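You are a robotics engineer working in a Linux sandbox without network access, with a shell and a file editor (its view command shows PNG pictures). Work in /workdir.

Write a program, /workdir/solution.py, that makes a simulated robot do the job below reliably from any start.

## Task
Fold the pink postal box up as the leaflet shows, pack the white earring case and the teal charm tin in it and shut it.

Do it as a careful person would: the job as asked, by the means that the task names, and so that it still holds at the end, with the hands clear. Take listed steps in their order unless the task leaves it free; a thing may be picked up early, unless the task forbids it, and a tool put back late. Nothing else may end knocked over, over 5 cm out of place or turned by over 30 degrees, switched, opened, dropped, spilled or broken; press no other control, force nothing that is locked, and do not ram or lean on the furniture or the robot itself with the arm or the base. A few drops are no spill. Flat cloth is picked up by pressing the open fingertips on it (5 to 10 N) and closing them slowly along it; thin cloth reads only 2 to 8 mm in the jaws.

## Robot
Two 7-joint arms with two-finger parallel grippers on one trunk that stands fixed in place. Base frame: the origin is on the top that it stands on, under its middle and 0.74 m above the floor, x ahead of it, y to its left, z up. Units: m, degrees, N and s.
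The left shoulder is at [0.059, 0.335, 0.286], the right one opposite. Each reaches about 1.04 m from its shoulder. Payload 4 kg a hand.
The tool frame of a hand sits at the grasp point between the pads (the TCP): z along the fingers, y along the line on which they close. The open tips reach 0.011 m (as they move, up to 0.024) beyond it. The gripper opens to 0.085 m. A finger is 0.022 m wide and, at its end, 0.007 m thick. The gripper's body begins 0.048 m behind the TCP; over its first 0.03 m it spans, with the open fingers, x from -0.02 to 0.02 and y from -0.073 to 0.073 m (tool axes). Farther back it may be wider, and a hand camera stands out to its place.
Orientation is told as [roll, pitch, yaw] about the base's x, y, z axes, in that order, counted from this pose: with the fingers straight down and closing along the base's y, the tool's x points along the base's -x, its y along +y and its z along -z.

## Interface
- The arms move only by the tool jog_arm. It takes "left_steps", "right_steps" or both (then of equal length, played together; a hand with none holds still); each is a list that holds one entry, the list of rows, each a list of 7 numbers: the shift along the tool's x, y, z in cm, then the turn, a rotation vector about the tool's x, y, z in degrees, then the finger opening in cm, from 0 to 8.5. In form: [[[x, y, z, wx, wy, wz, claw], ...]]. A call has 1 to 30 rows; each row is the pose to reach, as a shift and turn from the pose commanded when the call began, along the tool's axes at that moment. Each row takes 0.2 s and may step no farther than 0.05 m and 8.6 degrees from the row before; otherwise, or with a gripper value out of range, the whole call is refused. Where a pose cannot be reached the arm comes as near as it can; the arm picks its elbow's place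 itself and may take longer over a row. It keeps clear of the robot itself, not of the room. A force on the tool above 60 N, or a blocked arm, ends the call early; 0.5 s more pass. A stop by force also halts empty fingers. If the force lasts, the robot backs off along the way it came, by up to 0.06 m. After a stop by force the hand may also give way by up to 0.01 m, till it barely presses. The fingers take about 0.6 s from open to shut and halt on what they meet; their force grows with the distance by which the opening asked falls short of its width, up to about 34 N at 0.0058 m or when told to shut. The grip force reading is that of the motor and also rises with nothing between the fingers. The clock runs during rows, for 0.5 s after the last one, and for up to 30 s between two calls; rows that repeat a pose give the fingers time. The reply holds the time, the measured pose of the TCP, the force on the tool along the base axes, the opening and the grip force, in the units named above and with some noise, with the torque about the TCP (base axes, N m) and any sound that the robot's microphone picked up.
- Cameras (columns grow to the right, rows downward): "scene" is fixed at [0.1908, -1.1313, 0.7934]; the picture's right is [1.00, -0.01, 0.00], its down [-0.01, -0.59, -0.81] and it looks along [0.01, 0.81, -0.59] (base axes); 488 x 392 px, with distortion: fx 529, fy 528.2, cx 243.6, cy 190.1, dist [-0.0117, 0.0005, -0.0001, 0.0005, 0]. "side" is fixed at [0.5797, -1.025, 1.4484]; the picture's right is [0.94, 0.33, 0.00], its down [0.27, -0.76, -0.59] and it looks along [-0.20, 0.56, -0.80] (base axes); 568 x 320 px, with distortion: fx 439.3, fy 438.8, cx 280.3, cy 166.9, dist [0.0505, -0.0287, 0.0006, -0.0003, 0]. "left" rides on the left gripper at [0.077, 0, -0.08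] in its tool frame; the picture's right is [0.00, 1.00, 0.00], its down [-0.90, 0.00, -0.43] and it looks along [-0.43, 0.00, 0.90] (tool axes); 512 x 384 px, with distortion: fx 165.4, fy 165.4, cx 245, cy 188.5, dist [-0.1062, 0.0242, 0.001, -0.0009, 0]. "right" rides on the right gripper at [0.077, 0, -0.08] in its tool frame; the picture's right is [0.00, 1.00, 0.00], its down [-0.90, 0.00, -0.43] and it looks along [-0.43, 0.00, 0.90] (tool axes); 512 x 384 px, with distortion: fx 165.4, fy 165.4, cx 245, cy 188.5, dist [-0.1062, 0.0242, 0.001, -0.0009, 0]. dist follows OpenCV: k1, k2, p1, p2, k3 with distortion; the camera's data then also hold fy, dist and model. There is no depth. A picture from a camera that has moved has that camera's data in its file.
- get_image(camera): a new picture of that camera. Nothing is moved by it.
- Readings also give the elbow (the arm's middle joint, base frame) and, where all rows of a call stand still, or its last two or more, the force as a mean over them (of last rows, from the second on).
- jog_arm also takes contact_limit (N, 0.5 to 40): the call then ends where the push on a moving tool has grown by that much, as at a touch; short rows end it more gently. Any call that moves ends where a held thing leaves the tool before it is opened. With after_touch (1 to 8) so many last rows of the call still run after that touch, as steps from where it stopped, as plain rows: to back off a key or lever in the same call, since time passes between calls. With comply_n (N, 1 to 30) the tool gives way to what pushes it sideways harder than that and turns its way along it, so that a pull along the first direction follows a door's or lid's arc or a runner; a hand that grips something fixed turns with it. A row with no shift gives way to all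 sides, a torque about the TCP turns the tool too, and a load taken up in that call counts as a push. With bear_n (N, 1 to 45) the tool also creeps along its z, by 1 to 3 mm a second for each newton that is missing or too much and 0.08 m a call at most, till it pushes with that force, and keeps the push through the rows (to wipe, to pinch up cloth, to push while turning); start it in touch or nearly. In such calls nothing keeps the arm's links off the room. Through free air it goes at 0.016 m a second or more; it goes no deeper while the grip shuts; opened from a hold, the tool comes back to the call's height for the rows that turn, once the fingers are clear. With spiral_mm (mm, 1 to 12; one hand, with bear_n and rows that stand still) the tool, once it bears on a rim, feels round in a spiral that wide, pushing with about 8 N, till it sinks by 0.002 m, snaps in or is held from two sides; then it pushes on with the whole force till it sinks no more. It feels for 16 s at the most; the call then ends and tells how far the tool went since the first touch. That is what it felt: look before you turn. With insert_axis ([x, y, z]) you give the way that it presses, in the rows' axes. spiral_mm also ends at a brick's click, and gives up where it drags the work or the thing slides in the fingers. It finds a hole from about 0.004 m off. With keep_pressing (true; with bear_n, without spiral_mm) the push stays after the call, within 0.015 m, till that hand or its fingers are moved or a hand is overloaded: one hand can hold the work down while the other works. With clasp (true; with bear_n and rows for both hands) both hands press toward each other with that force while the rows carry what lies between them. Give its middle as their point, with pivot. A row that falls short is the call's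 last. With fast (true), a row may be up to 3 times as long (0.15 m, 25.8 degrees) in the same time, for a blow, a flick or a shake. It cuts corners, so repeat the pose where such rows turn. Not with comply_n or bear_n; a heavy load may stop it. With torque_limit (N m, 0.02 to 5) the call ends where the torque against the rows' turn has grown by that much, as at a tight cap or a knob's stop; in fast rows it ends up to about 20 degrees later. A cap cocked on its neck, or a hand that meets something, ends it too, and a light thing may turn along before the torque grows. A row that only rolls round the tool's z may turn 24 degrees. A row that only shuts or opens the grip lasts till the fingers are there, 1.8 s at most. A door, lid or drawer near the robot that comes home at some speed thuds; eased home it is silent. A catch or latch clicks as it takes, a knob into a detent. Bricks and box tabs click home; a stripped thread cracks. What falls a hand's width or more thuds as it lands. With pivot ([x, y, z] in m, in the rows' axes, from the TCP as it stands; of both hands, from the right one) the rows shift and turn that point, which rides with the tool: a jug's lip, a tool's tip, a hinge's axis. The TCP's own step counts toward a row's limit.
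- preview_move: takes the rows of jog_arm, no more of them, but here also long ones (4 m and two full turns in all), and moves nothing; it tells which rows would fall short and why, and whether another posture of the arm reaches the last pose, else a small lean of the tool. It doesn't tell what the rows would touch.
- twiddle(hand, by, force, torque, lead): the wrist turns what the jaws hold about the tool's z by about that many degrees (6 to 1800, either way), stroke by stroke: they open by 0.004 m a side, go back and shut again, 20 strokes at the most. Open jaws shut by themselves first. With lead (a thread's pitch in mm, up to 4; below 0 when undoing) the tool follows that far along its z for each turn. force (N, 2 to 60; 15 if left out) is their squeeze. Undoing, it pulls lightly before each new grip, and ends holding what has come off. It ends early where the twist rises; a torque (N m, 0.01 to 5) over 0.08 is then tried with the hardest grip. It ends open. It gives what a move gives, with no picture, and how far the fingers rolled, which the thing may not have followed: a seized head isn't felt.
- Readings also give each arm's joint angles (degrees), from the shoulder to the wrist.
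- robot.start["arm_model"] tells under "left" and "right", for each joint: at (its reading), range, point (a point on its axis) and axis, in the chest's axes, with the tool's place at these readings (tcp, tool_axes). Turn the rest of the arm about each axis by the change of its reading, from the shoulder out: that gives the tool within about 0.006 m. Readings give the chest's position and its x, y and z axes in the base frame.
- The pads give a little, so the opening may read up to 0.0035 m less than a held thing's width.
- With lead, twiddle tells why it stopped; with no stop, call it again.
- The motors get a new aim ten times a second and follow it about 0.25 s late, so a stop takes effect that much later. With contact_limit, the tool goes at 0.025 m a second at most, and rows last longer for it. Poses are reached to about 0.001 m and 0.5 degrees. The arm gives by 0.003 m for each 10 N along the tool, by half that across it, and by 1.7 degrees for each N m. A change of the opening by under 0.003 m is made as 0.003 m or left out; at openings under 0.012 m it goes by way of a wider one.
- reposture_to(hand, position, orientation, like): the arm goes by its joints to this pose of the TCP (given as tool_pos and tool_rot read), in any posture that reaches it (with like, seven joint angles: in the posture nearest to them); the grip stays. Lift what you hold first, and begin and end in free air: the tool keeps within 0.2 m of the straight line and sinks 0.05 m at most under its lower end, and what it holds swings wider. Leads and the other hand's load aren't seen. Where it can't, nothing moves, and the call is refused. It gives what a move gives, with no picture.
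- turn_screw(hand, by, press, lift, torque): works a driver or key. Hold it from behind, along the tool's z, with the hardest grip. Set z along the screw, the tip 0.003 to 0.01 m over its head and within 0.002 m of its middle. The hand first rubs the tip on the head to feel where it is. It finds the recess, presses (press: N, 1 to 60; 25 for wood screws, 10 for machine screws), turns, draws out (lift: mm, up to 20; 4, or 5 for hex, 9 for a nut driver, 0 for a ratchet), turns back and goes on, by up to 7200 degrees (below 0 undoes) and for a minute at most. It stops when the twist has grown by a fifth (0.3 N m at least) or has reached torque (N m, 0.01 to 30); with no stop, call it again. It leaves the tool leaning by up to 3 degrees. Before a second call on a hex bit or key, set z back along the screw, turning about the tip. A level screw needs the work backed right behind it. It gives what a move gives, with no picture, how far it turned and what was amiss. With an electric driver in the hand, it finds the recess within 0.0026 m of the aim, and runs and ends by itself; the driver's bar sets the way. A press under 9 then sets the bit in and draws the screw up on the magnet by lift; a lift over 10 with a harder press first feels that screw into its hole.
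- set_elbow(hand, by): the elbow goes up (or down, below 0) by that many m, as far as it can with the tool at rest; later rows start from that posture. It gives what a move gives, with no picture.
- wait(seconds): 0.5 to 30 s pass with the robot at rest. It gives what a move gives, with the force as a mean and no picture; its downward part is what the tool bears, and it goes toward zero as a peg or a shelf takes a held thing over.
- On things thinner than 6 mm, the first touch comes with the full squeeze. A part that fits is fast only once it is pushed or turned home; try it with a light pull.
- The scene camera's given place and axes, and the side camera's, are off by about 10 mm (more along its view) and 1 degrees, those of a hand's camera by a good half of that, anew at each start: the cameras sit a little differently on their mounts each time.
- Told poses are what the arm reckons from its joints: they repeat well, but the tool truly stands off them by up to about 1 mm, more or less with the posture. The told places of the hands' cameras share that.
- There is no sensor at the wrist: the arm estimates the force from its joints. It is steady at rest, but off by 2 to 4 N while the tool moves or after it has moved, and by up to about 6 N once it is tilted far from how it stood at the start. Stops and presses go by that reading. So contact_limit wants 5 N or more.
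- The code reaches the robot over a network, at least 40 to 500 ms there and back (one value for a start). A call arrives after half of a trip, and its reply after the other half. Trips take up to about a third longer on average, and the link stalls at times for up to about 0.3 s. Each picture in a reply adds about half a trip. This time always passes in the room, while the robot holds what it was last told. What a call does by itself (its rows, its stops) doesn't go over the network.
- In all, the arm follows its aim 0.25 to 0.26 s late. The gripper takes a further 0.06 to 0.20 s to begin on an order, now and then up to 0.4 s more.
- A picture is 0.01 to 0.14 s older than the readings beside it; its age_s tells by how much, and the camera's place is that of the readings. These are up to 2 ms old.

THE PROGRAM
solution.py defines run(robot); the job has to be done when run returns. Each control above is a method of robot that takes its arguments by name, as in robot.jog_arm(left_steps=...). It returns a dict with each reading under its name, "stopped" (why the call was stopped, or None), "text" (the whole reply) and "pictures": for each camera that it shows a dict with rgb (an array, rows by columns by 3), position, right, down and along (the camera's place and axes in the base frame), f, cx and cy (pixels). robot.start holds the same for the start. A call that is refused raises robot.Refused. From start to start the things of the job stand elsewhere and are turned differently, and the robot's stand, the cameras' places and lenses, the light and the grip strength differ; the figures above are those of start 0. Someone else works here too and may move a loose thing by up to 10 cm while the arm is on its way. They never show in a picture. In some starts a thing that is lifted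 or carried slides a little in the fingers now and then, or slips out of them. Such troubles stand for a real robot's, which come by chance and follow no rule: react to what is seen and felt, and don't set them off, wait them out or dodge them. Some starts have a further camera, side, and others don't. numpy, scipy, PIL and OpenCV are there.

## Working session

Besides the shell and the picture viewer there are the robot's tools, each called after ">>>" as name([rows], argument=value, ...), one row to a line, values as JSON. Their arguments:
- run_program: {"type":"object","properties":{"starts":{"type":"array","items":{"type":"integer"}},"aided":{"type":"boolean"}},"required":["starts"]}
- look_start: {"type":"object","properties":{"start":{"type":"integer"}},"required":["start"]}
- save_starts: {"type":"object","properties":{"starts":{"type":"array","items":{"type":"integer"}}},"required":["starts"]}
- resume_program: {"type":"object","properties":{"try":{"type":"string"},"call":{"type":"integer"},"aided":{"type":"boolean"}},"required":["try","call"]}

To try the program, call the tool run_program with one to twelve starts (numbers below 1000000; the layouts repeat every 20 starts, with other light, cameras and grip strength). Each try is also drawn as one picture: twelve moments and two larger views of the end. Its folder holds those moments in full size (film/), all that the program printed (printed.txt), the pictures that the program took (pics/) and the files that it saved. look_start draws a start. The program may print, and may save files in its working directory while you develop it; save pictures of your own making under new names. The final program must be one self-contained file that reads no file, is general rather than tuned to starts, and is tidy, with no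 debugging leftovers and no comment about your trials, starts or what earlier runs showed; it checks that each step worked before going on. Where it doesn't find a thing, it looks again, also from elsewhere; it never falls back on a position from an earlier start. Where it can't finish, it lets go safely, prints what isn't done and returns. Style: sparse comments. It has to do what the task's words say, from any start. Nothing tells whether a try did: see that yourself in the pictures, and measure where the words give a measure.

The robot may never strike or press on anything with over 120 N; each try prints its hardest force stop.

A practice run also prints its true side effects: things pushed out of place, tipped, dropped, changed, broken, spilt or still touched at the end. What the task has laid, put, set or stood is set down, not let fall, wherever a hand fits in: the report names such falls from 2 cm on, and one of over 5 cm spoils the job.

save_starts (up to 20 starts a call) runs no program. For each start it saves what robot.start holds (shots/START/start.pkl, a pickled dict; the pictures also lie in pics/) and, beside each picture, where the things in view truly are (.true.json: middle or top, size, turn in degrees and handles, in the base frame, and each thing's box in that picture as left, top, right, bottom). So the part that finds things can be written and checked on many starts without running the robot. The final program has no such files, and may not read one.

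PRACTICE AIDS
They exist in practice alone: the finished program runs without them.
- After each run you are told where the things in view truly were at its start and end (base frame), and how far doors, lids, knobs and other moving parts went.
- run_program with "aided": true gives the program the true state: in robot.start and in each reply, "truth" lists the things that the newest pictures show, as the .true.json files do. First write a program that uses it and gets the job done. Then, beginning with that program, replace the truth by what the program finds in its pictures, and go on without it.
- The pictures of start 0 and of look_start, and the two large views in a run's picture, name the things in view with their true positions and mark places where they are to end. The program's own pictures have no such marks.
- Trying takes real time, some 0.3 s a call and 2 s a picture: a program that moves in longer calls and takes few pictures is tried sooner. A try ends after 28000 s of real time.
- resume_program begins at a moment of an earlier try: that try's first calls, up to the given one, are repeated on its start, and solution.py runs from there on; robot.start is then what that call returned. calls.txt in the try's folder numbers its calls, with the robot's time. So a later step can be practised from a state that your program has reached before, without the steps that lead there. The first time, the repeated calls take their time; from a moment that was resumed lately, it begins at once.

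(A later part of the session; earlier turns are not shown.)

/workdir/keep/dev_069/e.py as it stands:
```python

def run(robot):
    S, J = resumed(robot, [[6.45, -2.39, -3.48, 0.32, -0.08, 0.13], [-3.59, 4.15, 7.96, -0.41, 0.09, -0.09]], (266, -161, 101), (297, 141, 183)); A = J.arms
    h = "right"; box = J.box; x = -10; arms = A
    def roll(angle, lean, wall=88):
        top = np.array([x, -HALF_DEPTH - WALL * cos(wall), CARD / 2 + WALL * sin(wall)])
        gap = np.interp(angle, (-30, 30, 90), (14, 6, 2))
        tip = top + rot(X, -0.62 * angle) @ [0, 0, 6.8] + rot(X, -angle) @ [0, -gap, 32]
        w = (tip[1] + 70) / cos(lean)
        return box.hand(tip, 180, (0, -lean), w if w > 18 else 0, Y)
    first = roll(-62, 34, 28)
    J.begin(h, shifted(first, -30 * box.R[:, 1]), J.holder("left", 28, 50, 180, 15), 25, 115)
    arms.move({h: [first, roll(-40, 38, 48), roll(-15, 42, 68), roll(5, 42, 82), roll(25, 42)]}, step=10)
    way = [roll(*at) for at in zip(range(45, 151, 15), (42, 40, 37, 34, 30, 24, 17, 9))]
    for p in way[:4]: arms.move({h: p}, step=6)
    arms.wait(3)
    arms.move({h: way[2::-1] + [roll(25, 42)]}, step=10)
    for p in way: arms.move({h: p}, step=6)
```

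```bash
cd /workdir && cat dev/c_job.py
```

```text
CLEAR, HIGH = 75.0, 185.0
# Work stations in reach of both arms, to which the tray and the box are brought.
TRAY_ASIDE = Place(290, 240, 90)
TURNING = Place(250, -100, 90)
FRONT_OUT = Place(300, 0, 90)
HALF_TURNED = Place(260, 20, 180)
LID_OUT = Place(197, 0, -90)
TIPPING = Place(200, -40, -135)
CLOSING = Place(250, -100, -103)
SLOTS = {CASE.name: 33, TIN.name: -33}
LATCHED = {"front": 90, "top": 82, "inner": 98, ("side", 1): 89, ("side", -1): 89,
           ("ear", 1, -1): 90, ("ear", -1, -1): 90}
RESTS = ({"tipped": 0}, {"tipped": 1})


def lid_at(back, lid, flap):
    return {"back": back, "lid": lid, "flap": flap, ("wing", 1): 85, ("wing", -1): 85}


class Panel(namedtuple("Panel", "box hinge out length camera")):
    """A panel that is folded up by the pad of the finger on its outer side."""

    def finger(self, angle, under, squeeze, lean, w, forward=0.0):
        """The pad reaches `under` past the free edge and is aimed `squeeze` toward the hinge."""
        along, outer = self.out * cos(angle) + Z * sin(angle), self.out * sin(angle) - Z * cos(angle)
        pad = self.out * sin(lean) + Z * cos(lean) if angle < 90 - lean else along
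        tip = np.r_[self.hinge, CARD / 2] + along * (self.length - squeeze) + outer * CARD / 2 - pad * under
        tip[2] = max(tip[2], 0.7 if angle else -under)
        leans = self.out[:2] * lean + forward * np.array([cos(self.camera), sin(self.camera)])
        return self.box.hand(tip, self.camera, leans, w, self.out)


class Job:
    def __init__(self, robot):
        self.arms = Arms(robot)
        self.eyes = Eyes(self.arms)
        self.attempt = 0
        self.box_home = self.tray_home = None

    @property
    def box(self):
        return place_of(self.eyes.box)

    @property
    def tray(self):
        tray, midway = self.eyes.things[TRAY.name], (self.tray_home.yaw + TRAY_ASIDE.yaw) / 2
        return tray._replace(yaw=midway + wrap(tray.yaw - midway, TRAY.period))

    def outward(self, h):
        return SIDE[h] * int(np.sign(self.box.R[1, 0]))

    def repeat(self, action, look, done, tries=4):
        """Acts and looks till the step is done."""
        for attempt in range(tries + 1):
            self.attempt = attempt
            if done():
                return
            if attempt == tries:
                raise Failed(f"it did not work in {tries} attempts")
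            try:
                action()
            except Stopped as stop:
                print(f"Interrupted: {stop}")
                self.arms.let_go()
            look()

    # Looking

    def overhead(self, x, y, camera=None):
        """Takes pictures with both cameras facing each other, or both on the `camera` side of their hands."""
        arms = self.arms

        def pose(h):
            facing, outward = (-90 * SIDE[h], 15 * SIDE[h]) if camera is None else (camera, 0)
            return arms.leaned(h, BASE.hand([x, y + 110 * SIDE[h] + outward, HIGH], facing, (4, outward)))

        arms.rise(HANDS, HIGH - 15, spread=True)
        arms.unwind()
        arms.fly({h: pose(h) for h in HANDS})
        return self.eyes.take()

    def survey(self):
        """Finds the flat blank and calibrates the hand cameras on it."""
        for x, y in ((280, 0), (300, -80), (360, 30)):
            with suppress(Stopped):
                views = self.overhead(x + 20, y, 0)
                self.eyes.search()
                for aside, camera in ((20, -85), (0, None), (-20, 85)):
                    views += self.overhead(x, y + aside, camera)
                self.eyes.views = views
                if self.eyes.follow(calibrate=True):
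                    return
        raise Failed("the blank was not found")

    def seek(self, name, first, seen):
        for spot in (first, (310, 0, 0), (380, 110, 35), (330, -90, -35), (260, 130, -60)):
            with suppress(Stopped):
                self.overhead(*spot)
                if seen():
                    return
        raise Failed(f"the {name} was not found")

    def look(self, *changed, guesses=({},)):
        spot = max(self.box.x, 270), np.clip(self.box.y, -110, 40)
        self.seek("box", spot, lambda: self.eyes.follow(changed, guesses))

    def find(self, thing, expected):
        spot = np.clip(expected.x, 265, 420), np.clip(expected.y, -110, 110), 0
        self.seek(thing.name, spot, lambda: self.eyes.find(thing))

    # Moving the tray and the box

    def approach(self, goals, height=CLEAR):
        """Brings hands over their goals, and a hand without one out of the way."""
        aside = {h: BASE.hand([375, 260 * SIDE[h] - 45, HIGH], 0) for h in HANDS if h not in goals}
        over = {h: shifted(pose, Z * (height - tip_of(pose)[2])) for h, pose in goals.items()}
        self.arms.fly({**aside, **over})

    def tray_way(self, goal):
        start, delay = self.tray, 0.4 * (goal == TRAY_ASIDE)
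        return [Place(*(start + np.subtract(goal, start) * [f, f, np.clip(1.4 * f - delay, 0, 1)]))
                for f in np.linspace(0, 1, 15)]

    def slide_tray(self, goal):
        arms, h, way = self.arms, "left", self.tray_way(goal)

        def grip(place, y, z=TRAY_FLOOR - 0.3, w=0):
            return place.hand([-52.5, y, z], -90, w=w)

        y = max(np.roll((0, -35, 35, -70, 70), self.attempt // 2),
                key=lambda y: min(256, *(arms.posture(h, grip(place, y))[0] for place in way)))
        self.approach({h: grip(way[0], y, w=20)}, 55)
        arms.move({h: grip(way[0], y, w=20)}, contact_limit=15)
        arms.move({h: [grip(way[0], y)] * 3})
        arms.check_grip(h, 6, "tray's rim")
        arms.move({h: [grip(place, y) for place in way]}, step=15, turn=6, carrying=True)
        arms.move({h: [grip(goal, y, w=20)] * 3 + [grip(goal, y, CLEAR, 20)]})
        arms.unwind()

    def move_tray(self, goal):
        self.repeat(lambda: self.slide_tray(goal), lambda: self.find(TRAY, goal),
                    lambda: self.tray.near(goal, 15, 8, TRAY.period), 6)

    def drag(self, points, goal, top):
        """Slides the box under fingertips that press on it."""
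        arms, box = self.arms, self.box
        change = np.subtract(goal, box)
        change[2] = wrap(change[2])

        def press(h, f, z):
            place = Place(*(box + 1.15 * f * change))
            return BASE.hand(place.world([*points[h][:2], top + z]), (f - 0.5) * change[2], (10, 0))

        self.approach({h: press(h, 0, 0) for h in points})
        arms.move({h: press(h, 0, 6) for h in points}, contact_limit=15)
        arms.move({h: press(h, 0, -2) for h in points}, step=4)
        arms.move({h: [press(h, f, -2) for f in np.linspace(0, 1, 10)] for h in points}, step=12)
        self.eyes.box.update(zip(SPOT, box + 0.85 * change))
        arms.rise(points, CLEAR)

    def is_flat(self):
        return max(self.eyes.box[part] for part in PARTS) < 15

    def drag_blank(self, goal):
        box = self.box
        turn = wrap(goal.yaw - box.yaw)
        if abs(turn) < 4 or not self.is_flat():
            self.drag({"left": (0, 0)}, goal._replace(yaw=box.yaw), CARD)
        elif box.x < TURNING.x - 15 or box.y < TURNING.y - 15:
            self.drag({"left": (0, 0)}, Place(TURNING.x + 10, max(box.y, TURNING.y + 10), box.yaw), CARD)
        else:
            across = box.R.T @ rot(Z, -turn / 2) @ Y
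            self.drag({h: 95 * SIDE[h] * across for h in HANDS}, goal, CARD)

    def bring_blank(self, shift=0, slack=2):
        goal = FRONT_OUT.at(0, -shift)
        self.repeat(lambda: self.drag_blank(goal), self.look,
                    lambda: self.box.near(goal, 9 * slack, 4 * slack if self.is_flat() else 30), 10)

    def carry(self, *stops):
        """Takes the box by its front wall through (place, tilt about the back edge, dwell) stops."""
        arms, box, h = self.arms, self.eyes.box, "right"

        def grip(at, z=24, w=0):
            place = Place(*at[:3])
            pose, R = place.hand([0, -EAR_HINGE, z], 180, w=w), rot(place.R[:, 0], -at[3])
            hinge = place.world([0, HALF_DEPTH, CARD / 2])
            return Pose(hinge + R @ (pose.p - hinge), R @ pose.R, w)

        at = np.array([*self.box, box["tipped"] * box["back"]])
        above = grip(at, CLEAR, 36)
        self.approach({h: above}, tip_of(above)[2] + box["back"] / 2)
        arms.move({h: [above, grip(at, w=36)]}, contact_limit=15)
        arms.move({h: [grip(at)] * 3})
        arms.check_grip(h, 9.5, "front wall")
        for place, tilt, dwell in stops:
            change = np.array([*place, tilt]) - at
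            change[2] = wrap(change[2] - 45) + 45
            steps = np.linspace(0, 1, 2 + int(norm(change[2:]) / 6.5))
            arms.move({h: [grip(at + f * change) for f in steps]}, step=15, carrying=True)
            at = at + change
            box.update(zip(SPOT, at))
            if dwell:
                arms.wait(dwell)
        arms.move({h: [grip(at, w=36)] * 3 + [grip(at, CLEAR, 36)]}, step=20)

    def bring_box(self, station, shift=0, tipped=0):
        """Stands the box at the station, on its floor or tipped back onto its lid."""
        place = station.at(0, -shift)

        def carry():
            turning = abs(wrap(place.yaw - self.box.yaw)) > 120
            self.carry((self.box, 0, 0), *[(HALF_TURNED, 0, 0)] * int(turning), (place, 0, 0),
                       (place, tipped * (self.eyes.box["back"] + 3), 0))

        self.repeat(carry, lambda: self.look(guesses=RESTS),
                    lambda: self.box.near(place, 15, 7) and self.eyes.box["tipped"] == tipped)

    # Folding

    def holder(self, h, x, y, camera, lean=12):
        """Leans away from the other hand, and toward the camera to keep the wrist bent."""
        k = self.outward(h)
        return self.box.hand([k * x, y, CARD], camera, (k * lean + 10 * cos(camera), 10 * sin(camera)))

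    def begin(self, worker, start, hold, press, height=CLEAR):
        """Brings the worker to `start` while the other hand presses the card down with `press` newtons."""
        arms, goals = self.arms, {OTHER[worker]: hold, worker: start}
        self.approach(goals, height)
        arms.move({h: shifted(pose, Z * 8) for h, pose in goals.items()}, contact_limit=15)
        arms.move({OTHER[worker]: shifted(hold, -Z * press / 3), worker: start}, step=4)

    def fold_up(self, h, part, panel, hold, top, squeeze=9, dwell=5):
        """Lifts the edge by friction till it stays off the table, then bends it over from underneath."""
        arms, at = self.arms, panel.finger
        low = max(15, self.eyes.box[part] - 15)
        if low > 15:
            self.begin(h, at(low, 12, -4, 15, 40, 3), hold, 25, panel.length + 25)
        else:
            squeeze += (0, 2, -1.5, 4, 1)[self.attempt]
            self.begin(h, at(0, 3.5, -8, 9, 60), hold, 30)
            if part == "front":
                # The long panel slips off the very tip: prop its edge up a little first.
                arms.move({h: at(0, 3.5, squeeze, 9, 60)}, step=10)
                arms.move({h: [at(3, 1, squeeze, 9, 60), at(3, 1, -8, 9, 60), at(0, 3.5, -8, 9, 60)]}, step=4)
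            arms.move({h: at(0, 3.5, squeeze, 9, 60)}, step=10)
            arms.move({h: [at(a, 1, squeeze * (1 - a / 200), 9, 60) for a in (*range(10, 71, 10), 60, 50)]}, step=7)
            arms.move({h: [at(45, 1, -12, 10, 60), at(15, 6, -12, 15, 45, 3), at(low, 12, -4, 15, 40, 3)]}, step=10)
        arms.move({h: [at(a, 12, 2.5 * (a < 60), 14 + a / 16, 30, 4 + a / 19) for a in np.linspace(low + 10, top, 13)]})
        arms.wait(dwell)
        arms.move({h: [at(a, 6, 0, 20, 40, 10) for a in np.linspace(top - 15, top - 70, 5)]})
        if top < 130:
            arms.move({h: at(top - 70, 6, -12, 20, 40, 10)})
        arms.rise(HANDS, panel.length + 25)

    def fold_side(self, h):
        k = self.outward(h)
        panel = Panel(self.box, (k * HALF_WIDTH, -25), k * X, WALL, -90)
        self.fold_up(h, ("side", k), panel, self.holder(OTHER[h], 24, 33, -90), 150, dwell=9)

    def fold_front(self):
        panel = Panel(self.box, (-10, -HALF_DEPTH), -Y, FRONT_END - HALF_DEPTH, 180)
        self.fold_up("right", "front", panel, self.holder("left", 32, 54, 180, 16), 97, 6, 3)

    def fold_wing(self, h):
        k = self.outward(h)
        panel = Panel(self.box, (k * WING_HINGE, 188), k * X, FLAP, 90)
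        self.fold_up(h, ("wing", k), panel, self.holder(OTHER[h], 40, 141, 90, 15), 151, dwell=6)

    def fold_flap(self):
        # Creased only lightly: its spring against the front wall keeps the lid shut.
        panel = Panel(self.box, (10, FLAP_HINGE), Y, FLAP, 0)
        self.fold_up("right", "flap", panel, self.holder("left", 32, 143, 165, 8), 120, dwell=1)

    def fold_ear(self, h, end):
        arms, k = self.arms, self.outward(h)
        up, inward = np.array([k * cos(86), 0, sin(86)]), np.array([-k * sin(86), 0, cos(86)])
        corner = np.array([k * HALF_WIDTH, end * EAR_HINGE, CARD / 2])

        def at(angle, gap=0.0, radius=36.0, height=14.0, lean=4.0):
            along, outer = end * Y * cos(angle) + inward * sin(angle), end * Y * sin(angle) - inward * cos(angle)
            gap += CARD / 2 + 11 * abs(sin(angle)) + 13 * abs(cos(angle))
            return self.box.hand(corner + up * height + along * radius + outer * gap, 90 * end, (k * lean, end * 4))

        # The push starts low and far out, or the side would give way instead of the ear.
        self.begin(h, at(0, 17, 50, 7, 14), self.holder(OTHER[h], 25, 45 if end < 0 else -25, 90 * end), 18)
        arms.move({h: [at(a, -6, 50, 7, 14) for a in (0, 15, 30)] + [at(a) for a in range(63, 154, 15)]}, step=15)
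        arms.wait(4)
        way = [at(a) for a in range(135, 44, -15)]
        if end < 0:
            # The side is still loose and sags: stand it up again.
            way += [at(0, 15)] + [at(0, gap, -20, 30) for gap in (15, -5, -5, 8)]
        arms.move({h: way}, step=25)
        arms.rise(HANDS, CLEAR)

    def fold(self, part, least, bring, action, *arguments):
        def look():
            self.look(part, guesses=RESTS)
            # An edge that lies flush with the table's cannot be caught.
            bring(shift=30 * (self.eyes.box[part] < 8 and self.attempt % 2 == 0))

        self.repeat(lambda: action(*arguments), look, lambda: self.eyes.box[part] > least - 2 * self.attempt, 5)

    def roll_front(self):
        """Rolls the inner wall over the ears, squeezes it upright and presses its tabs into the slots."""
        arms, box, h, x = self.arms, self.box, "right", -10

        def roll(angle, lean, wall=88):
            top = np.array([x, -HALF_DEPTH - WALL * cos(wall), CARD / 2 + WALL * sin(wall)])
            gap = np.interp(angle, (-30, 30, 90), (14, 6, 2))
            tip = top + rot(X, -0.62 * angle) @ [0, 0, 6.8] + rot(X, -angle) @ [0, -gap, 32]
            w = (tip[1] + 70) / cos(lean)
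            return box.hand(tip, 180, (0, -lean), w if w > 18 else 0, Y)

        first, hold = roll(-62, 34, 28), self.holder("left", 32, 54, 180, 16)
        if self.eyes.box["top"] + self.eyes.box["inner"] < 40:
            self.begin(h, shifted(first, -30 * box.R[:, 1]), hold, 27, 115)
            arms.move({h: [first, roll(-40, 38, 48), roll(-15, 42, 68), roll(5, 42, 82)]
                       + [roll(25, 42), roll(45, 42), roll(60, 40)]}, step=8)
        else:
            # The wall is already half rolled: the outer finger raises it.
            self.begin(h, box.hand([x, -150, 25], 180, (0, -42), 60, -Y), hold, 27, 135)
            arms.move({h: box.hand([x, -69, 32], 180, (0, -42), 60, -Y)}, step=10)
        arms.move({h: [roll(*at) for at in zip(range(75, 151, 15), (37, 34, 30, 24, 17, 9))]}, step=6)
        arms.move({h: [box.hand([x, y, z], 180, w=34, finger=Y) for y, z in ((-37, 10), (-36, 4.5))]}, step=4)
        for y, w in ((-54, 26), (-56, 20), (-58, 12), (-60, 0), (-63, 0)):
            arms.move({h: [box.hand([x, y, 5], 180, w=w)] * 2})
        for y in (-64, -66, -62, -67):
            if arms.opening(h) > 10.5:
                arms.move({h: [box.hand([x, y, 5], 180)] * 6})
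        squeezed = 7 < arms.opening(h) < 16
        arms.move({h: [box.hand([x, -EAR_HINGE, z], 180, w=30 if squeezed else 70) for z in (7, 7, 7, 90)]}, step=20)
        if squeezed:
            arms.move({h: [box.hand([0, -EAR_HINGE, z], 180) for z in (90, 90, 90, 60)]})
            arms.move({h: box.hand([0, -EAR_HINGE, 49], 180)}, step=4)
        arms.rise(HANDS, CLEAR)

    def raise_back(self):
        """Creases the back wall by tipping the box over it, and leaves the lid lying on the table."""
        self.carry((self.box, 0, 0), (TIPPING, 0, 0), (TIPPING, 90, 5), (TIPPING, 0, 0),
                   (LID_OUT, 0, 0), (LID_OUT, 45, 0))

    # Packing and shutting

    def put_in(self, thing):
        arms, eyes, box, h = self.arms, self.eyes, self.box, "left"
        item, width = eyes.things[thing.name], np.ptp(thing.outline[:, 0])
        slot = box.at(SLOTS[thing.name], 2)
        obstacles, wide = eyes.obstacles(thing), width + 16

        def grip(place, z, camera, lean, w=width - 8):
            leans = lean * cos(camera), lean * sin(camera)
            return BASE.hand([place.x, place.y, z + 7], camera, leans, width)._replace(w=w)

        def merit(choice):
            low, high = (grip(item, z, *choice, wide) for z in (eyes.ground(item), CLEAR))
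            room = min(8, clearance(low, obstacles), clearance(high, obstacles))
            return 20 * arms.reaches(h, low) + room - abs(wrap(choice[0])) / 90 - abs(choice[1] - 16) / 15

        cameras = item.yaw + np.arange(0, 360, thing.period)
        camera, lean = max(((camera, lean) for camera in cameras for lean in (-20, 0, 16, 26)), key=merit)
        self.approach({h: grip(item, 0, camera, lean, wide)}, 85)
        eyes.take([h])
        if not eyes.find(thing) or not eyes.things[thing.name].near(item, 10, 8, thing.period):
            raise Stopped(f"the {thing.name} is no longer where it was")
        item = eyes.things[thing.name]
        arms.move({h: grip(item, 50, camera, lean, wide)}, step=20)
        arms.move({h: grip(item, eyes.ground(item), camera, lean, wide)}, contact_limit=12)
        arms.move({h: [grip(item, eyes.ground(item), camera, lean)] * 3})
        arms.check_grip(h, width, thing.name)
        # The thing travels low and is lifted only to cross the wall.
        stop, height = (box.at(-135, 2), 38) if box.local(item.origin)[0] < -150 else (slot, 66)
        arms.move({h: grip(item, height, camera, lean)}, step=20, carrying=True)
        arms.fly({h: grip(stop, height, slot.yaw, lean)})
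        arms.check_grip(h, width, thing.name)
        arms.move({h: [grip(*at, slot.yaw, lean) for at in ((stop, 66), (slot, 66), (slot, 62))]}, carrying=True)
        arms.move({h: grip(slot, CARD - 1, slot.yaw, lean)}, carrying=True, contact_limit=12)
        arms.move({h: [grip(slot, CARD - 1, slot.yaw, lean, width + 8)] * 2})
        arms.rise([h], 95)

    def is_packed(self, thing):
        x, y, _ = self.box.local(self.eyes.things[thing.name].origin)
        return abs(x - SLOTS[thing.name]) < 8 and abs(y) < 16

    def push_lid(self):
        """One hand pushes the lid over; the other holds the rim, then stops the box, then tucks the flap in."""
        arms, box, h, helper = self.arms, self.box, "right", "left"

        def push(wall, lid, radius, gap=0.0, lean=44):
            angle, lean = wall + lid, lean - lid / 3.5
            gap += CARD / 2 + 11 * abs(sin(angle + lean))
            hinge = np.array([20, HALF_DEPTH + WALL * cos(wall), CARD / 2 + WALL * sin(wall)])
            return box.hand(hinge + rot(X, angle) @ [0, radius, -gap], 90, (lid / 6, lean))

        def rim(x, y, z, lean=27):
            return box.hand([x, y, z], 90, (lean / 4 - 13, -lean))

        wall = min(self.eyes.box["back"], 42) - 4
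        self.approach({h: push(wall, 0, 190, 40, 30), helper: rim(-10, -66, 55)}, HIGH - 10)
        arms.fly({h: push(wall, 0, 190, 40, 30), helper: rim(-10, -66, 85)})
        arms.fly({h: push(wall, 0, 45, 30), helper: rim(-10, -66, 63)})
        arms.move({helper: rim(-10, -66, 48)}, step=4)
        arms.move({h: [push(wall, 15, 30 + wall / 4) for wall in (30, 40, 50, 60, 75, 90)]
                   + [push(90, 35, 56), push(90, 48, 60)]}, step=10)
        arms.move({helper: [rim(-10, -66, 60), rim(15, -85, 56), rim(15, -82, 42), rim(15, -78, 42)]}, step=10)
        arms.move({h: push(90, 63, 64)}, step=6)
        arms.move({helper: [rim(-10, -100, 50), rim(-40, -105, 55, 8), rim(-40, -100, 76, 8)]}, step=20)
        arms.move({helper: [rim(-40, *at) for at in ((-88, 72, 8), (-78, 62, 8), (-66, 59, 12), (-58, 58, 18),
                                                     (-58, 54, 18))]}, step=5)
        arms.move({h: [push(90, lid, 43 + lid / 3) for lid in (70, 77)]}, step=4, contact_limit=25)
        arms.move({helper: [rim(-40, -61, 61, 18), rim(-40, -105, 76, 18)]}, step=10)
        arms.move({h: [push(90, 84, 71), push(90, 90, 74, -5)]}, step=3, contact_limit=25)
        arms.wait(5)
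        arms.rise(HANDS, CLEAR)

    def look_at_lid(self):
        ajar = [lid_at(back, lid, 62) for back in (40, 52, 65, 90) for lid in (0, 15, 30, 45, 60, 75)]
        from_the_side = max(self.box.x + 30, 270), min(self.box.y + 200, 110), 0
        self.seek("box", from_the_side, lambda: self.eyes.follow(guesses=[lid_at(90, 92, 88), *ajar]))

    # The steps of the job

    def lay_out(self):
        self.arms.fly({h: BASE.hand([400, 190 * SIDE[h], 250], 0) for h in HANDS})
        self.survey()
        self.find(TRAY, Place(330, 100, 0))
        self.find(TRAY, self.eyes.things[TRAY.name])
        tray = self.eyes.things[TRAY.name]
        facing = heading(self.arms.shoulder["left"] - tray.origin) % 360
        self.box_home, self.tray_home = self.box, tray._replace(yaw=facing + wrap(tray.yaw - facing, TRAY.period))
        self.move_tray(TRAY_ASIDE)
        self.bring_blank(slack=1)
        self.survey()

    def fold_sides(self):
        for h in HANDS:
            self.fold(("side", self.outward(h)), 82, self.bring_blank, self.fold_side, h)
        for h in HANDS:
            self.fold(("ear", self.outward(h), -1), 74, self.bring_blank, self.fold_ear, h, -1)

    def lock_front(self):
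        def look():
            if self.arms.clicks:
                self.eyes.box.update(LATCHED)
                self.eyes.locked.update(LATCHED)
                self.look()
            else:
                half_rolled = [dict(front=front, top=a, inner=a) for front in (45, 65, 88) for a in (4, 30, 55, 88)]
                self.look("front", guesses=half_rolled)

        def roll():
            self.fold("front", 32, self.bring_blank, self.fold_front)
            self.arms.clicks = 0
            self.roll_front()

        self.repeat(roll, look, lambda: self.eyes.locked)

    def fold_back(self):
        box, ready = self.eyes.box, partial(self.bring_box, LID_OUT)
        ready()
        for h in HANDS:
            self.fold(("ear", self.outward(h), 1), 76, ready, self.fold_ear, h, 1)
        guesses = [dict(rest, back=back) for rest in RESTS for back in (0, 20, 42, 55)]
        self.repeat(self.raise_back, lambda: self.look("back", guesses=guesses), lambda: box["back"] > 34)

    def fold_lid(self):
        ready = partial(self.bring_box, LID_OUT, tipped=1)
        ready()
        for h in HANDS:
            self.fold(("wing", self.outward(h)), 83, ready, self.fold_wing, h)
        self.fold("flap", 48, ready, self.fold_flap)

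    def pack(self):
        def look():
            self.look(guesses=RESTS)
            for thing in (CASE, TIN):
                if not (self.eyes.find(thing) and self.is_packed(thing)):
                    self.find(thing, self.eyes.things.get(thing.name, self.tray))

        def put_next_in():
            if self.box.near(CLOSING, 40, 20):
                self.put_in(TIN if self.is_packed(CASE) else CASE)
            else:
                self.bring_box(CLOSING)

        self.bring_box(CLOSING)
        look()
        self.repeat(put_next_in, look, lambda: self.is_packed(CASE) and self.is_packed(TIN), 10)

    def shut(self):
        def push_lid():
            if not self.box.near(CLOSING, 30, 14):
                self.bring_box(CLOSING)
            self.push_lid()

        box = self.eyes.box
        self.repeat(push_lid, self.look_at_lid, lambda: box["back"] + box["lid"] > 175 - self.attempt)

    def return_tray(self):
        rim = along_edges(at_height(TRAY.outline, 0))[0]

        def gap(box):
            swept = box.local(np.concatenate([place.world(rim) for place in self.tray_way(self.tray_home)]))
            return np.linalg.norm(np.maximum(abs(swept[:, :2]) - (HALF_WIDTH, HALF_DEPTH), 0), axis=1).min()

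        def make_room():
            way = [Place(x, y, self.box.yaw) for x, y, _ in np.linspace(self.box, self.box_home, 12)]
            self.drag({"left": (0, 0)}, max(way, key=lambda box: min(gap(box), 40)), WALL + 1)

        self.find(TRAY, self.tray)
        self.repeat(make_room, self.look_at_lid, lambda: gap(self.box) > 20 or self.box.near(self.box_home, 15))
        self.move_tray(self.tray_home)
        self.look_at_lid()
        self.shut()


def run(robot):
    job = Job(robot)
    steps = [("lay the blank out", job.lay_out),
             ("fold the sides and the front ears", job.fold_sides),
             ("fold and lock the front wall", job.lock_front),
             ("fold the back ears and the back wall", job.fold_back),
             ("fold the lid's wings and flap", job.fold_lid),
             ("pack the case and the tin", job.pack),
             ("shut the lid", job.shut),
             ("put the tray back and check the lid", job.return_tray)]
    for k, (_, step) in enumerate(steps):
        try:
            step()
        except (Failed, Stopped) as trouble:
            job.arms.let_go()
            print(f"Gave up, as {trouble}. Not done: {'; '.join(name for name, _ in steps[k:])}.")
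            return
    print("The box is folded, packed and shut.")
```

```bash
cd /workdir && cat dev/a_rig.py && cat dev/e.py dev/e303.py && cat dev/dbg.py
```

```text
"""Folds the postal box, packs the case and the tin, and shuts it. Lengths in mm, angles in degrees."""
import re
from collections import namedtuple
from contextlib import suppress
from functools import partial

import cv2
import numpy as np
from scipy.spatial.transform import Rotation

X, Y, Z = np.eye(3)
DOWN = np.diag([-1.0, 1.0, -1.0])
HANDS = ("left", "right")
OTHER = {"left": "right", "right": "left"}
SIDE = {"left": 1, "right": -1}
UPPER_ARM, FOREARM, WRIST_TO_TCP = 421.0, 314.0, 310.0

Pose = namedtuple("Pose", "p R w")


class Failed(Exception):
    """A step could not be done."""


class Stopped(Exception):
    """A move did not go as planned; its step may be tried again."""


def sin(a):
    return np.sin(np.radians(a))


def cos(a):
    return np.cos(np.radians(a))


def heading(v):
    return np.degrees(np.arctan2(v[1], v[0]))


def wrap(a, period=360.0):
    return (a + period / 2) % period - period / 2


def norm(v):
    return float(np.linalg.norm(v))


def unit(v):
    return np.asarray(v, float) / max(norm(v), 1e-9)


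def rot(axis, angle):
    return Rotation.from_rotvec(unit(axis) * np.radians(angle)).as_matrix()


def turn_between(A, B):
    return Rotation.from_matrix(A.T @ B).as_rotvec(degrees=True)


def angle_about(axis, a, b):
    return heading([a @ b, np.cross(a, b) @ axis])


def tip_reach(w):
    return np.sqrt(57.5 ** 2 - (w / 2 - 5.6) ** 2) - 33.0


def tip_of(pose):
    return pose.p + pose.R[:, 2] * tip_reach(pose.w)


def shifted(pose, by):
    return pose._replace(p=pose.p + by)


def clearance(pose, points):
    """Least distance from the points to the fingers, the gripper's body and the wrist."""
    q = (points - pose.p) @ pose.R
    q[:, 1] = abs(q[:, 1])
    blocks = (((-11, pose.w / 2, -36), (11, pose.w / 2 + 13, tip_reach(pose.w))),
              ((-21, 0, -110), (21, 73, -36)), ((-60, 0, -300), (105, 45, -76)))
    return min(np.linalg.norm(q - np.clip(q, *block), axis=1).min() for block in blocks)


class Place(namedtuple("Place", "x y yaw")):
    """A frame that lies on the table."""

    @property
    def R(self):
        return rot(Z, self.yaw)

    @property
    def origin(self):
        return np.array([self.x, self.y, 0.0])

    def world(self, points):
        return np.asarray(points, float) @ self.R.T + self.origin

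    def local(self, points):
        return (np.asarray(points, float) - self.origin) @ self.R

    def at(self, x, y):
        return Place(*self.world([x, y, 0])[:2], self.yaw)

    def near(self, other, distance, angle=180, period=360):
        return norm(self.origin - other.origin) <= distance and abs(wrap(self.yaw - other.yaw, period)) <= angle

    def hand(self, tip, camera, lean=(0, 0), w=0.0, finger=None):
        """Pose with the fingertips at `tip`, or the pad's edge of the finger that lies toward `finger`."""
        R = rot([-lean[1], lean[0], 0], np.hypot(*lean)) @ rot(Z, camera - 180) @ DOWN
        p = np.asarray(tip, float) - R[:, 2] * tip_reach(w)
        if finger is not None:
            p = p - R[:, 1] * np.sign(R[:, 1] @ finger) * w / 2
        return Pose(self.world(p), self.R @ R, w)


BASE = Place(0.0, 0.0, 0.0)


class Arms:
    def __init__(self, robot):
        self.robot = robot
        self.state = robot.start
        chest = np.array(self.state["chest position"])
        self.shoulder = {h: 1000 * (chest + [0.06, 0.33 * SIDE[h], 0]) for h in HANDS}
        self.aim = {h: self.pose(h) for h in HANDS}
        self.clicks = 0

    def call(self, control, **arguments):
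        try:
            self.state = getattr(self.robot, control)(**arguments)
        except self.robot.Refused as refusal:
            raise Stopped(refusal) from refusal
        self.clicks += "".join(re.findall("heard: .*", self.state["text"])).count("click")

    def pose(self, h):
        R = Rotation.from_euler("xyz", self.state[h + "_tool_rot"], degrees=True).as_matrix() @ DOWN
        return Pose(1000 * np.array(self.state[h + "_tool_pos"]), R, self.opening(h))

    def opening(self, h):
        return float(np.clip(1000 * self.state[h + "_gripper_width"], 0, 85))

    def sync(self, h):
        self.aim[h] = self.pose(h)._replace(w=self.aim[h].w)

    def posture(self, h, pose):
        """Wrist distance, elbow, wrist bend and wrist roll of the elbow-up posture."""
        z = pose.R[:, 2]
        wrist = pose.p - WRIST_TO_TCP * z - self.shoulder[h]
        d, u = norm(wrist), unit(wrist)
        along = np.clip((UPPER_ARM ** 2 - FOREARM ** 2 + d * d) / (2 * d), -UPPER_ARM, UPPER_ARM)
        elbow = u * along + unit(Z - u * u[2]) * np.sqrt(UPPER_ARM ** 2 - along ** 2)
        forearm = unit(wrist - elbow)
        bend = np.degrees(np.arccos(np.clip(forearm @ z, -1, 1)))
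        across = rot(np.cross(z, forearm), bend) @ pose.R[:, 1]
        roll = SIDE[h] * angle_about(forearm, np.cross(u, Z), across)
        return d, elbow + self.shoulder[h], bend, roll

    def reaches(self, h, pose):
        d, elbow, bend, roll = self.posture(h, pose)
        elbow_ahead = (elbow - self.shoulder[h])[:2] @ unit((pose.p - self.shoulder[h])[:2])
        return 252 < d < 715 and elbow_ahead > 90 and 8 < bend < 112 and abs(roll) < 160

    def leaned(self, h, pose):
        """The pose, leaned forward about the fingertips as little as makes it easy to reach."""
        tip = tip_of(pose)
        poses = (Pose(tip + rot(Y, lean) @ (pose.p - tip), rot(Y, lean) @ pose.R, pose.w) for lean in range(0, 36, 3))
        return next((other for other in poses if self.reaches(h, other)), pose)

    def move(self, ways, step=40.0, turn=8.0, carrying=False, **options):
        """Plays the hands' waypoints together."""
        ways = {h: way if isinstance(way, list) else [way] for h, way in ways.items()}
        rows = {h: [] for h in ways}
        last = {h: self.aim[h] for h in ways}
        for k in range(max(map(len, ways.values()))):
            goal = {h: way[min(k, len(way) - 1)] for h, way in ways.items()}
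            spin = {h: turn_between(last[h].R, goal[h].R) for h in ways}
            n = 1 + int(max(max(norm(goal[h].p - last[h].p) / step, norm(spin[h]) / turn) for h in ways))
            for h in ways:
                for f in np.arange(1, n + 1) / n:
                    rows[h].append(Pose(last[h].p + f * (goal[h].p - last[h].p),
                                        last[h].R @ rot(spin[h], f * norm(spin[h])), goal[h].w))
            last = goal
        done, total = 0, len(next(iter(rows.values())))
        while done < total:
            steps, last = {}, dict(self.aim)
            for h in rows:
                p, R, _ = self.aim[h]
                part = rows[h][done:done + 30]
                steps[h + "_steps"] = [[np.r_[R.T @ (r.p - p) / 10, turn_between(R, r.R), r.w / 10].tolist()
                                        for r in part]]
                last[h] = part[-1]
            self.call("jog_arm", **steps, **options)
            self.aim = dict(last)
            stop = self.state["stopped"]
            short = [h for h in HANDS if stop or h + " hand out" in self.state["text"]]
            for h in short:
                self.sync(h)
            if stop and "left the tool" in stop and not carrying:
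                # Card that gives way between the fingers reads as a lost grip.
                rows = {h: rows.get(h, [last[h]] * total) for h in HANDS}
                row = re.search(r"row (\d+)", stop)
                done += int(row[1]) - 1 if row else 0
            elif stop:
                raise Stopped(stop)
            else:
                done += 30

    def swing(self, h, goal):
        """Free-air waypoints to `goal` that roll the way round which the wrist allows."""
        start = self.aim[h]
        axis = np.cross(start.R[:, 2], goal.R[:, 2])
        tilt = heading([start.R[:, 2] @ goal.R[:, 2], norm(axis)])
        twist = angle_about(goal.R[:, 2], rot(axis, tilt) @ start.R[:, 0], goal.R[:, 0])

        def way(twist):
            n = 1 + int(max(np.hypot(tilt, twist) / 15, norm(goal.p - start.p) / 47))
            return [Pose(start.p + f * (goal.p - start.p), rot(axis, f * tilt) @ start.R @ rot(Z, f * twist), goal.w)
                    for f in np.arange(1, n + 1) / n]

        roll = self.state[h + "_joint angles"][6]
        for pose in way(twist):
            roll += wrap(self.posture(h, pose)[3] - roll)
        return way(twist - SIDE[h] * 360 * round(roll / 360))

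    def fly(self, goals):
        """Moves through free air, keeping the elbows up."""
        for _ in range(9):
            for h in goals:
                self.sync(h)
            ways = {h: self.swing(h, goal) for h, goal in goals.items()
                    if norm(goal.p - self.aim[h].p) > 2 or norm(turn_between(goal.R, self.aim[h].R)) > 1
                    or goal.w != self.aim[h].w}
            self.straighten(goals)
            if not ways:
                return
            longest = max(map(len, ways.values()))
            for h, way in ways.items():
                if SIDE[h] * (goals[h].p - self.aim[h].p)[1] < 0:
                    # A hand that moves inward lets the other get away first.
                    way[:0] = [self.aim[h]] * (longest - len(way))
            self.move({h: way[:7] for h, way in ways.items()}, step=48)
        raise Stopped("a hand could not get to its place")

    def elbow_swing(self, h):
        """How far the elbow is from its top; positive outward, where the room's walls may be."""
        off = 1000 * np.array(self.state[h + "_elbow"]) - self.posture(h, self.pose(h))[1]
        return np.copysign(norm(off), SIDE[h] * off[1])

    def straighten(self, hands):
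        for h in hands:
            if abs(self.elbow_swing(h)) > 65:
                self.call("set_elbow", hand=h, by=0.3)

    def unwind(self):
        """Brings an arm that is flipped, or whose elbow leans outward, into the plain posture."""
        for h in HANDS:
            joints = self.state[h + "_joint angles"]
            flipped = min(joints[1] + 8, joints[3], joints[5]) < 0 or max(abs(joints[2]), abs(joints[4])) > 90
            if flipped or self.elbow_swing(h) > 25:
                plain = [wrap(joints[0] - joints[2]) + 10, 20, 10, 110, 0, 60, self.posture(h, self.pose(h))[3]]
                with suppress(Stopped):
                    self.call("reposture_to", hand=h, position=list(self.state[h + "_tool_pos"]),
                              orientation=list(self.state[h + "_tool_rot"]), like=list(map(float, plain)))
                self.sync(h)

    def rise(self, hands, height, spread=False):
        """Lifts the fingertips straight up; with `spread` the hands also make room for turning."""
        goals = {h: shifted(self.aim[h], Z * max(0.0, height - tip_of(self.aim[h])[2])) for h in hands}
        if spread:
            self.straighten(hands)
            apart = 45 * (norm(self.aim["left"].p - self.aim["right"].p) < 200)
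            goals = {h: self.leaned(h, shifted(pose, Y * SIDE[h] * apart)) for h, pose in goals.items()}
        self.move(goals, step=30, turn=4)
        for h in hands:
            self.sync(h)

    def wait(self, seconds):
        self.call("wait", seconds=seconds)

    def check_grip(self, h, width, name):
        if abs(self.opening(h) - width) > 3.5:
            raise Stopped(f"the {name} is not between the fingers")

    def let_go(self):
        """Sets down what a hand carries, releases what it grips and lifts both hands."""
        for h in HANDS:
            self.sync(h)
            width = self.opening(h)
            if width > self.aim[h].w + 3:
                with suppress(Stopped):
                    if width > 40:
                        self.move({h: shifted(self.aim[h], Z * (7 - tip_of(self.aim[h])[2]))}, contact_limit=8)
                with suppress(Stopped):
                    self.move({h: [self.aim[h]._replace(w=min(width + 14, 85))] * 3})
        with suppress(Stopped):
            self.rise(HANDS, 110)

def setup(robot):
    S, J = resumed(robot, [[2.41, -3.28, 9.75, -0.38, 0.96, -0.37], [-0.06, 3.0, -2.81, 0.11, -0.11, -0.41]], (303, -97, 107), (229, 167, 102))
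    J.eyes.box.update({'x': 300.3, 'y': -3.64, 'yaw': 90.64})
    return S, J
def state(S, tag):
    T = S.truth; log("ST", tag, *("%s=%.1f" % ("".join(w[0] for w in n.split()), T[n]["now"]) for n in ("front wall", "wall top", "inner wall", "left side", "right side", "left front ear", "right front ear") if n in T), np.array(S.s["right_force"]), np.array(S.s["left_force"]), "w%.1f" % (1000 * S.s["right_gripper_width"]), "CLICK" * ("click" in S.s["text"]))
def run(robot):
    S, J = setup(robot); h = "right"; box = J.box; x = -10; arms = J.arms
    def roll(angle, lean, wall=88):
        top = np.array([x, -HALF_DEPTH - WALL * cos(wall), CARD / 2 + WALL * sin(wall)])
        gap = np.interp(angle, (-30, 30, 90), (14, 6, 2))
        tip = top + rot(X, -0.62 * angle) @ [0, 0, 6.8] + rot(X, -angle) @ [0, -gap, 32]
        w = (tip[1] + 70) / cos(lean)
        return box.hand(tip, 180, (0, -lean), w if w > 18 else 0, Y)
    for at in [(-62, 34, 28), (-40, 38, 48), (-15, 42, 68), (5, 42, 82), (25, 42), (45, 42), (60, 40), *zip(range(75, 151, 15), (37, 34, 30, 24, 17, 9))]:
        arms.move({h: roll(*at)}, step=8 if at[0] < 70 else 6); state(S, at[0])

def setup(robot):
    S, J = resumed(robot, [[2.41, -3.28, 9.75, -0.38, 0.96, -0.37], [-0.06, 3.0, -2.81, 0.11, -0.11, -0.41]], (303, -97, 107), (229, 167, 102))
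    J.eyes.box.update({'x': 300.3, 'y': -3.64, 'yaw': 90.64})
    return S, J
def state(S, tag):
    T = S.truth; log("ST", tag, *("%s=%.1f" % ("".join(w[0] for w in n.split()), T[n]["now"]) for n in ("front wall", "wall top", "inner wall", "left side", "right side", "left front ear", "right front ear") if n in T), np.array(S.s["right_force"]), np.array(S.s["left_force"]), "w%.1f" % (1000 * S.s["right_gripper_width"]), "CLICK" * ("click" in S.s["text"]))

import builtins, time, sys, pickle
_LOG = open("log.txt", "w"); _ELB = open("elbow.txt", "w")
np.set_printoptions(precision=1, suppress=True, linewidth=200)
def log(*a): builtins.print(*a, file=_LOG, flush=True)
def print(*a): log("   # PRINT", *a); builtins.print(*a)
def caller():
    f = sys._getframe(2); first = None
    while f:
        if isinstance(f.f_locals.get("self"), Job): return "%s+%d" % (f.f_code.co_name, f.f_lineno - f.f_code.co_firstlineno)
        f = f.f_back
    return ""
class Spy:
    def __init__(s, robot):
        s.r = robot; s.start = robot.start; s.Refused = robot.Refused; s.truth = {}; s.n = 0; s.t = 0; s.s = None; s.pics = []
        s.mock = type(robot).__name__ == "Mock"
        if "left_tool_pos" not in s.start: s.start = robot.wait(seconds=0.5)
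        s.take(s.start)
    def take(s, rep):
        if "left_tool_pos" in rep: s.s = rep; s.t = rep["t"]
        t = rep.get("truth")
        if t:
            for x in (t["things"] if isinstance(t, dict) else t): s.truth[x["name"].replace("pink postal box ", "")] = dict(x, t=s.t)
    def __getattr__(s, name):
        f = getattr(s.r, name)
        def g(**kw):
            t0 = s.t; rep = f(**kw); s.n += 1; s.take(rep); who = caller()
            if name != "get_image":
                builtins.print(s.n, name, who, "%.1f" % (s.t - t0), *("%.0f" % v for h in HANDS for v in [*(1000 * np.array(rep[h + "_elbow"])), *rep[h + "_joint angles"]]), file=_ELB, flush=True)
                if rep["left_elbow"][1] > .365: log("   #%d" % s.n, who, "ELBOW %.0f" % (1000 * rep["left_elbow"][1]))
                extra = [l for l in rep["text"].split("\n") if l and not l.startswith(("t:", "left_", "right_", "chest", "stops so far", "hardest press", "left joints allow", "right joints allow"))]
                if name != "set_elbow" and (extra or rep["stopped"]): log("   #%d" % s.n, who, str(extra)[:200])
                if not who.startswith(("overhead", "approach")) and name != "set_elbow": s.show(who)
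            else: s.pics.append((kw["camera"], rep["pictures"][kw["camera"]]))
            return rep
        return g
    last = {}
    def changed(s, n, v):
        if np.abs(s.last.get(n, 0) - v).max() < 1.5: return False
        s.last[n] = v; return True
    def show(s, tag=""):
        T = s.truth; out = ["#%d" % s.n, tag]
        for n in ("pink postal box", *THING.values()):
            if n in T:
                b = T[n]; v = np.r_[np.round(np.array(b["centre"]) * 1000), b["yaw"], b.get("tilt") or 0]
                if s.changed(n, v): out.append(n.split()[-1] + "(%d,%d,%d,%d,%d)" % tuple(v))
        out += ["%s=%.0f" % ("".join(w[0] for w in n.split()), x["now"]) for n, x in sorted(T.items()) if "now" in x and s.changed(n, x["now"])]
        out += ["F%.0f,%.0f,%.0f" % tuple(s.s[h + "_force"]) + (" w%.1f" % (1000 * s.s[h + "_gripper_width"])) * int(s.s[h + "_gripper_width"] > .002) for h in HANDS]
        for h in HANDS:
            q = np.array(s.s[h + "_joint angles"])
            if q[1] < 4 or q[5] < 8 or abs(q[[2, 4]]).max() > 80 or abs(q[6]) > 150: out.append("Q" + h[0] + ",".join("%.0f" % v for v in q))
        log(*out)

NAMES = {"front": "front wall", "top": "wall top", "inner": "inner wall", "back": "back wall", "lid": "lid", "flap": "lid flap"}
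for k, n in ((1, "right"), (-1, "left")):
    NAMES.update({("side", k): n + " side", ("wing", k): n + " lid wing", ("ear", k, 1): n + " back ear", ("ear", k, -1): n + " front ear"})
def true_state(T):
    b = T["pink postal box"]; st = {k: T.get(n, {}).get("now", 0.0) for k, n in NAMES.items()}
    tilt = b.get("tilt") or 0; tilt = tilt if tilt > 5 else 0
    if tilt: tilt = st["back"]
    c = 1000 * np.array(b["centre"]); yaw = b["yaw"]
    if not tilt and "back wall" in T and "front wall" in T:
        P = [(PARTS[k].outline[[0, -1]].mean(0), 1000 * np.array(T[NAMES[k]]["pivot"])) for k in PARTS if k != "floor" and k[0] not in ("ear", "wing") and NAMES[k] in T and T[NAMES[k]]["t"] == b["t"] and (PARTS[k].parent == "floor" or abs(st[PARTS[k].parent]) + abs(st.get(PARTS[PARTS[k].parent].parent, 0)) < 3)] + [(np.zeros(3), c)]
        a, w = (np.array([p[i][0] + 1j * p[i][1] for p in P]) for i in (0, 1)); r = ((w - w.mean()) * (a - a.mean()).conj()).sum(); r /= abs(r)
        o = w.mean() - r * a.mean(); c = np.array([o.real, o.imag, 0]); yaw = np.degrees(np.angle(r))
    c = c - rot(Z, yaw) @ Y * 66.5 * (1 - cos(tilt))
    return dict(st, x=c[0], y=c[1], yaw=yaw, tipped=int(tilt > 0))
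THING = {"tray": "order board", "earring case": "white earring case", "charm tin": "teal charm tin"}
def short(k): return k if isinstance(k, str) else k[0][0] + "".join("+" if i > 0 else "-" for i in k[1:])
def true_place(T, thing): b = T[THING[thing.name]]; return Place(1000 * b["centre"][0], 1000 * b["centre"][1], b["yaw"])
#END
_fit = fit
def fit(*a, **k):
    r = _fit(*a, **k); fit.last = max(r, fit.last) if hasattr(a[1], 'args') else r; return r
_Eyes = Eyes
class Eyes(_Eyes):
    def take(s, hands=HANDS):
        S = s.arms.robot
        if S.mock: return []
        S.pics = []; V = super().take(hands)
        pickle.dump(dict(pics=S.pics, poses={h: tuple(s.arms.pose(h)) for h in HANDS}, truth=S.truth, box=s.box, mounts=s.mounts, locked=s.locked, things={k: tuple(v) for k, v in s.things.items()}), open("look%03d.pkl" % S.n, "wb"))
        return V
    def search(s):
        S = s.arms.robot
        if not S.mock: log("   search"); super().search()
        elif not s.things: s.box.update(true_state(S.truth))
    def follow(s, changed=(), guesses=({},), calibrate=False):
        S = s.arms.robot
        if S.mock:
            for c in changed: s.box[c] = {"back": 40, "lid": 92}.get(c, 85)
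            if "back" in changed: s.box["tipped"] = 1
            if "lid" in guesses[0]: s.box.update(guesses[0])
            if s.box["y"] < -50: s.box["tipped"] = 0
            if len(guesses) > 2 and "front" in changed: s.locked.update(LATCHED); s.box.update(LATCHED)
            return True
        ok = super().follow(changed, guesses, calibrate); B = s.box; out = ["#%d LOOK t=%.0f" % (S.n, S.t), "" if ok else "LOST", "a%.2f" % fit.last, "(%.0f,%.0f,%.0f)" % place_of(B)]
        if "pink postal box" in S.truth:
            T = true_state(S.truth)
            out += ["err %.1f,%.1f,%.1f" % (B["x"] - T["x"], B["y"] - T["y"], wrap(B["yaw"] - T["yaw"]))] + ["%s:%.0f/%.0f" % (short(k), B[k], T[k]) for k in NAMES if abs(B[k] - T[k]) > 6 or k in changed]
        else: out += ["%s:%.0f" % (short(k), B[k]) for k in changed]
        log(*out, *(s.mounts.values() if calibrate else ())); return ok
    def find(s, thing):
        S = s.arms.robot
        if S.mock: s.things[thing.name] = true_place(S.truth, thing); return True
        fit.last = 0; ok = super().find(thing); out = ["#%d FIND" % S.n, thing.name, "a%.2f" % fit.last, "(%.0f,%.0f,%.0f)" % s.things[thing.name] if ok else "none"]
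        if ok and THING[thing.name] in S.truth:
            d = np.subtract(s.things[thing.name], true_place(S.truth, thing)); out.append("err %.1f,%.1f,%.1f" % (d[0], d[1], wrap(d[2], thing.period) * (thing is not TIN)))
        log(*out); return ok
_Job = Job
class Job(_Job):
    def put(s, n, p, yaw):
        x = [t for t in s.arms.robot.r.T if t["name"] == n][0]; x["centre"] = p / 1000; x["yaw"] = yaw
    def slide_tray(s, b):
        super().slide_tray(b)
        if s.arms.robot.mock:
            for n, y in zip(THING.values(), (0, 44, -44)): s.put(n, b.world([0, y, 0]), b.yaw)
    def put_in(s, thing):
        super().put_in(thing)
        if s.arms.robot.mock: s.put(THING[thing.name], s.box.world([SLOTS[thing.name], 0, 0]), s.box.yaw)
_run = run
def run(robot): _run(Spy(robot))
def resumed(robot, mounts, box_home, tray_home):
    S = Spy(robot); J = Job(S); E = J.eyes
    for h, m in zip(HANDS, mounts): E.mounts[h][:] = m
    S.get_image(camera="scene"); S.get_image(camera="left"); S.get_image(camera="right")
    E.box.update(true_state(S.truth)); E.things = {t.name: true_place(S.truth, t) for t in (TRAY, CASE, TIN) if THING[t.name] in S.truth}
    E.things.setdefault("tray", TRAY_ASIDE)
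    if E.box["top"] > 70: E.box.update(LATCHED); E.locked.update(LATCHED)
    J.box_home, J.tray_home = Place(*box_home), Place(*tray_home)
    return S, J
def go_on(J, first):
    steps = "fold_sides lock_front fold_back fold_lid pack shut return_tray".split()
    for name in steps[steps.index(first):]: getattr(J, name)()
    print("DONE")
```

```bash
cd /workdir && ls runs | tail -20 && grep -h "ST" runs/071*/log.txt | cut -c1-220 | head -60
```

```text
067_start219
068_start201
068_start209
068_start210
068_start212
068_start215
068_start219
069_start300
069_start303
069_start305
069_start306
069_start311
069_start312
069_start314
069_start316
069_start318
069_start319
070_start303
070_start316
071_start303
ST -62 fw=40.6 wt=0.5 iw=0.7 ls=83.3 rs=83.6 lfe=82.9 rfe=83.3 [-2.2  1.3  1.2] [-3.4  2.6 22.5] w0.0 
ST -40 fw=49.4 wt=0.5 iw=0.7 ls=83.3 rs=83.6 lfe=82.9 rfe=83.3 [-0.6  0.7  1. ] [-3.3  2.5 22.5] w0.0 
ST -15 fw=67.7 wt=1.9 iw=1.5 ls=82.4 rs=82.8 lfe=85.3 rfe=85.4 [0.9 1.6 0.6] [-3.3  2.4 22.2] w0.0 
ST 5 fw=82.3 wt=3.1 iw=2.6 ls=82.2 rs=82.5 lfe=88.1 rfe=88.2 [ 0.7  0.2 -0.7] [-3.4  2.4 22.4] w0.0 
ST 25 fw=90.6 wt=7.6 iw=6.2 ls=82.2 rs=82.5 lfe=90.8 rfe=90.8 [0.2 2.2 1.5] [-3.4  2.6 22.4] w0.0 
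ST 45 fw=91.5 wt=18.4 iw=13.2 ls=82.0 rs=82.3 lfe=99.4 rfe=99.9 [ 1.7 -0.5  2.2] [-3.2  2.4 22.1] w31.9 
ST 60 fw=92.1 wt=33.1 iw=13.3 ls=81.9 rs=82.2 lfe=104.5 rfe=105.3 [-0.2  0.7  5.3] [-3.1  2.2 22.2] w41.5 
ST 75 fw=91.4 wt=51.4 iw=10.8 ls=81.9 rs=82.1 lfe=98.6 rfe=98.9 [-0.4  0.1  3.4] [-3.2  2.3 22.3] w46.7 
ST 90 fw=91.4 wt=51.1 iw=28.1 ls=82.1 rs=82.2 lfe=98.4 rfe=98.6 [0.4 0.1 6.5] [-3.1  2.3 22.2] w47.3 
ST 105 fw=91.2 wt=44.3 iw=53.5 ls=82.5 rs=82.5 lfe=96.7 rfe=96.8 [ 0.2 -0.9  8.8] [-3.1  2.3 22.3] w44.7 
ST 120 fw=90.8 wt=40.8 iw=75.2 ls=83.4 rs=83.4 lfe=93.9 rfe=93.9 [-0.2  1.7  7.7] [-3.2  2.1 22.1] w41.5 
ST 135 fw=90.7 wt=38.9 iw=90.8 ls=84.1 rs=84.1 lfe=92.7 rfe=92.7 [-2.3 -2.4 10.6] [-3.1  2.1 22.1] w35.1 
ST 150 fw=88.7 wt=41.1 iw=103.2 ls=84.8 rs=84.8 lfe=89.4 rfe=89.4 [-5.9 -1.1 12.2] [-2.9  1.9 21.7] w26.1 
```

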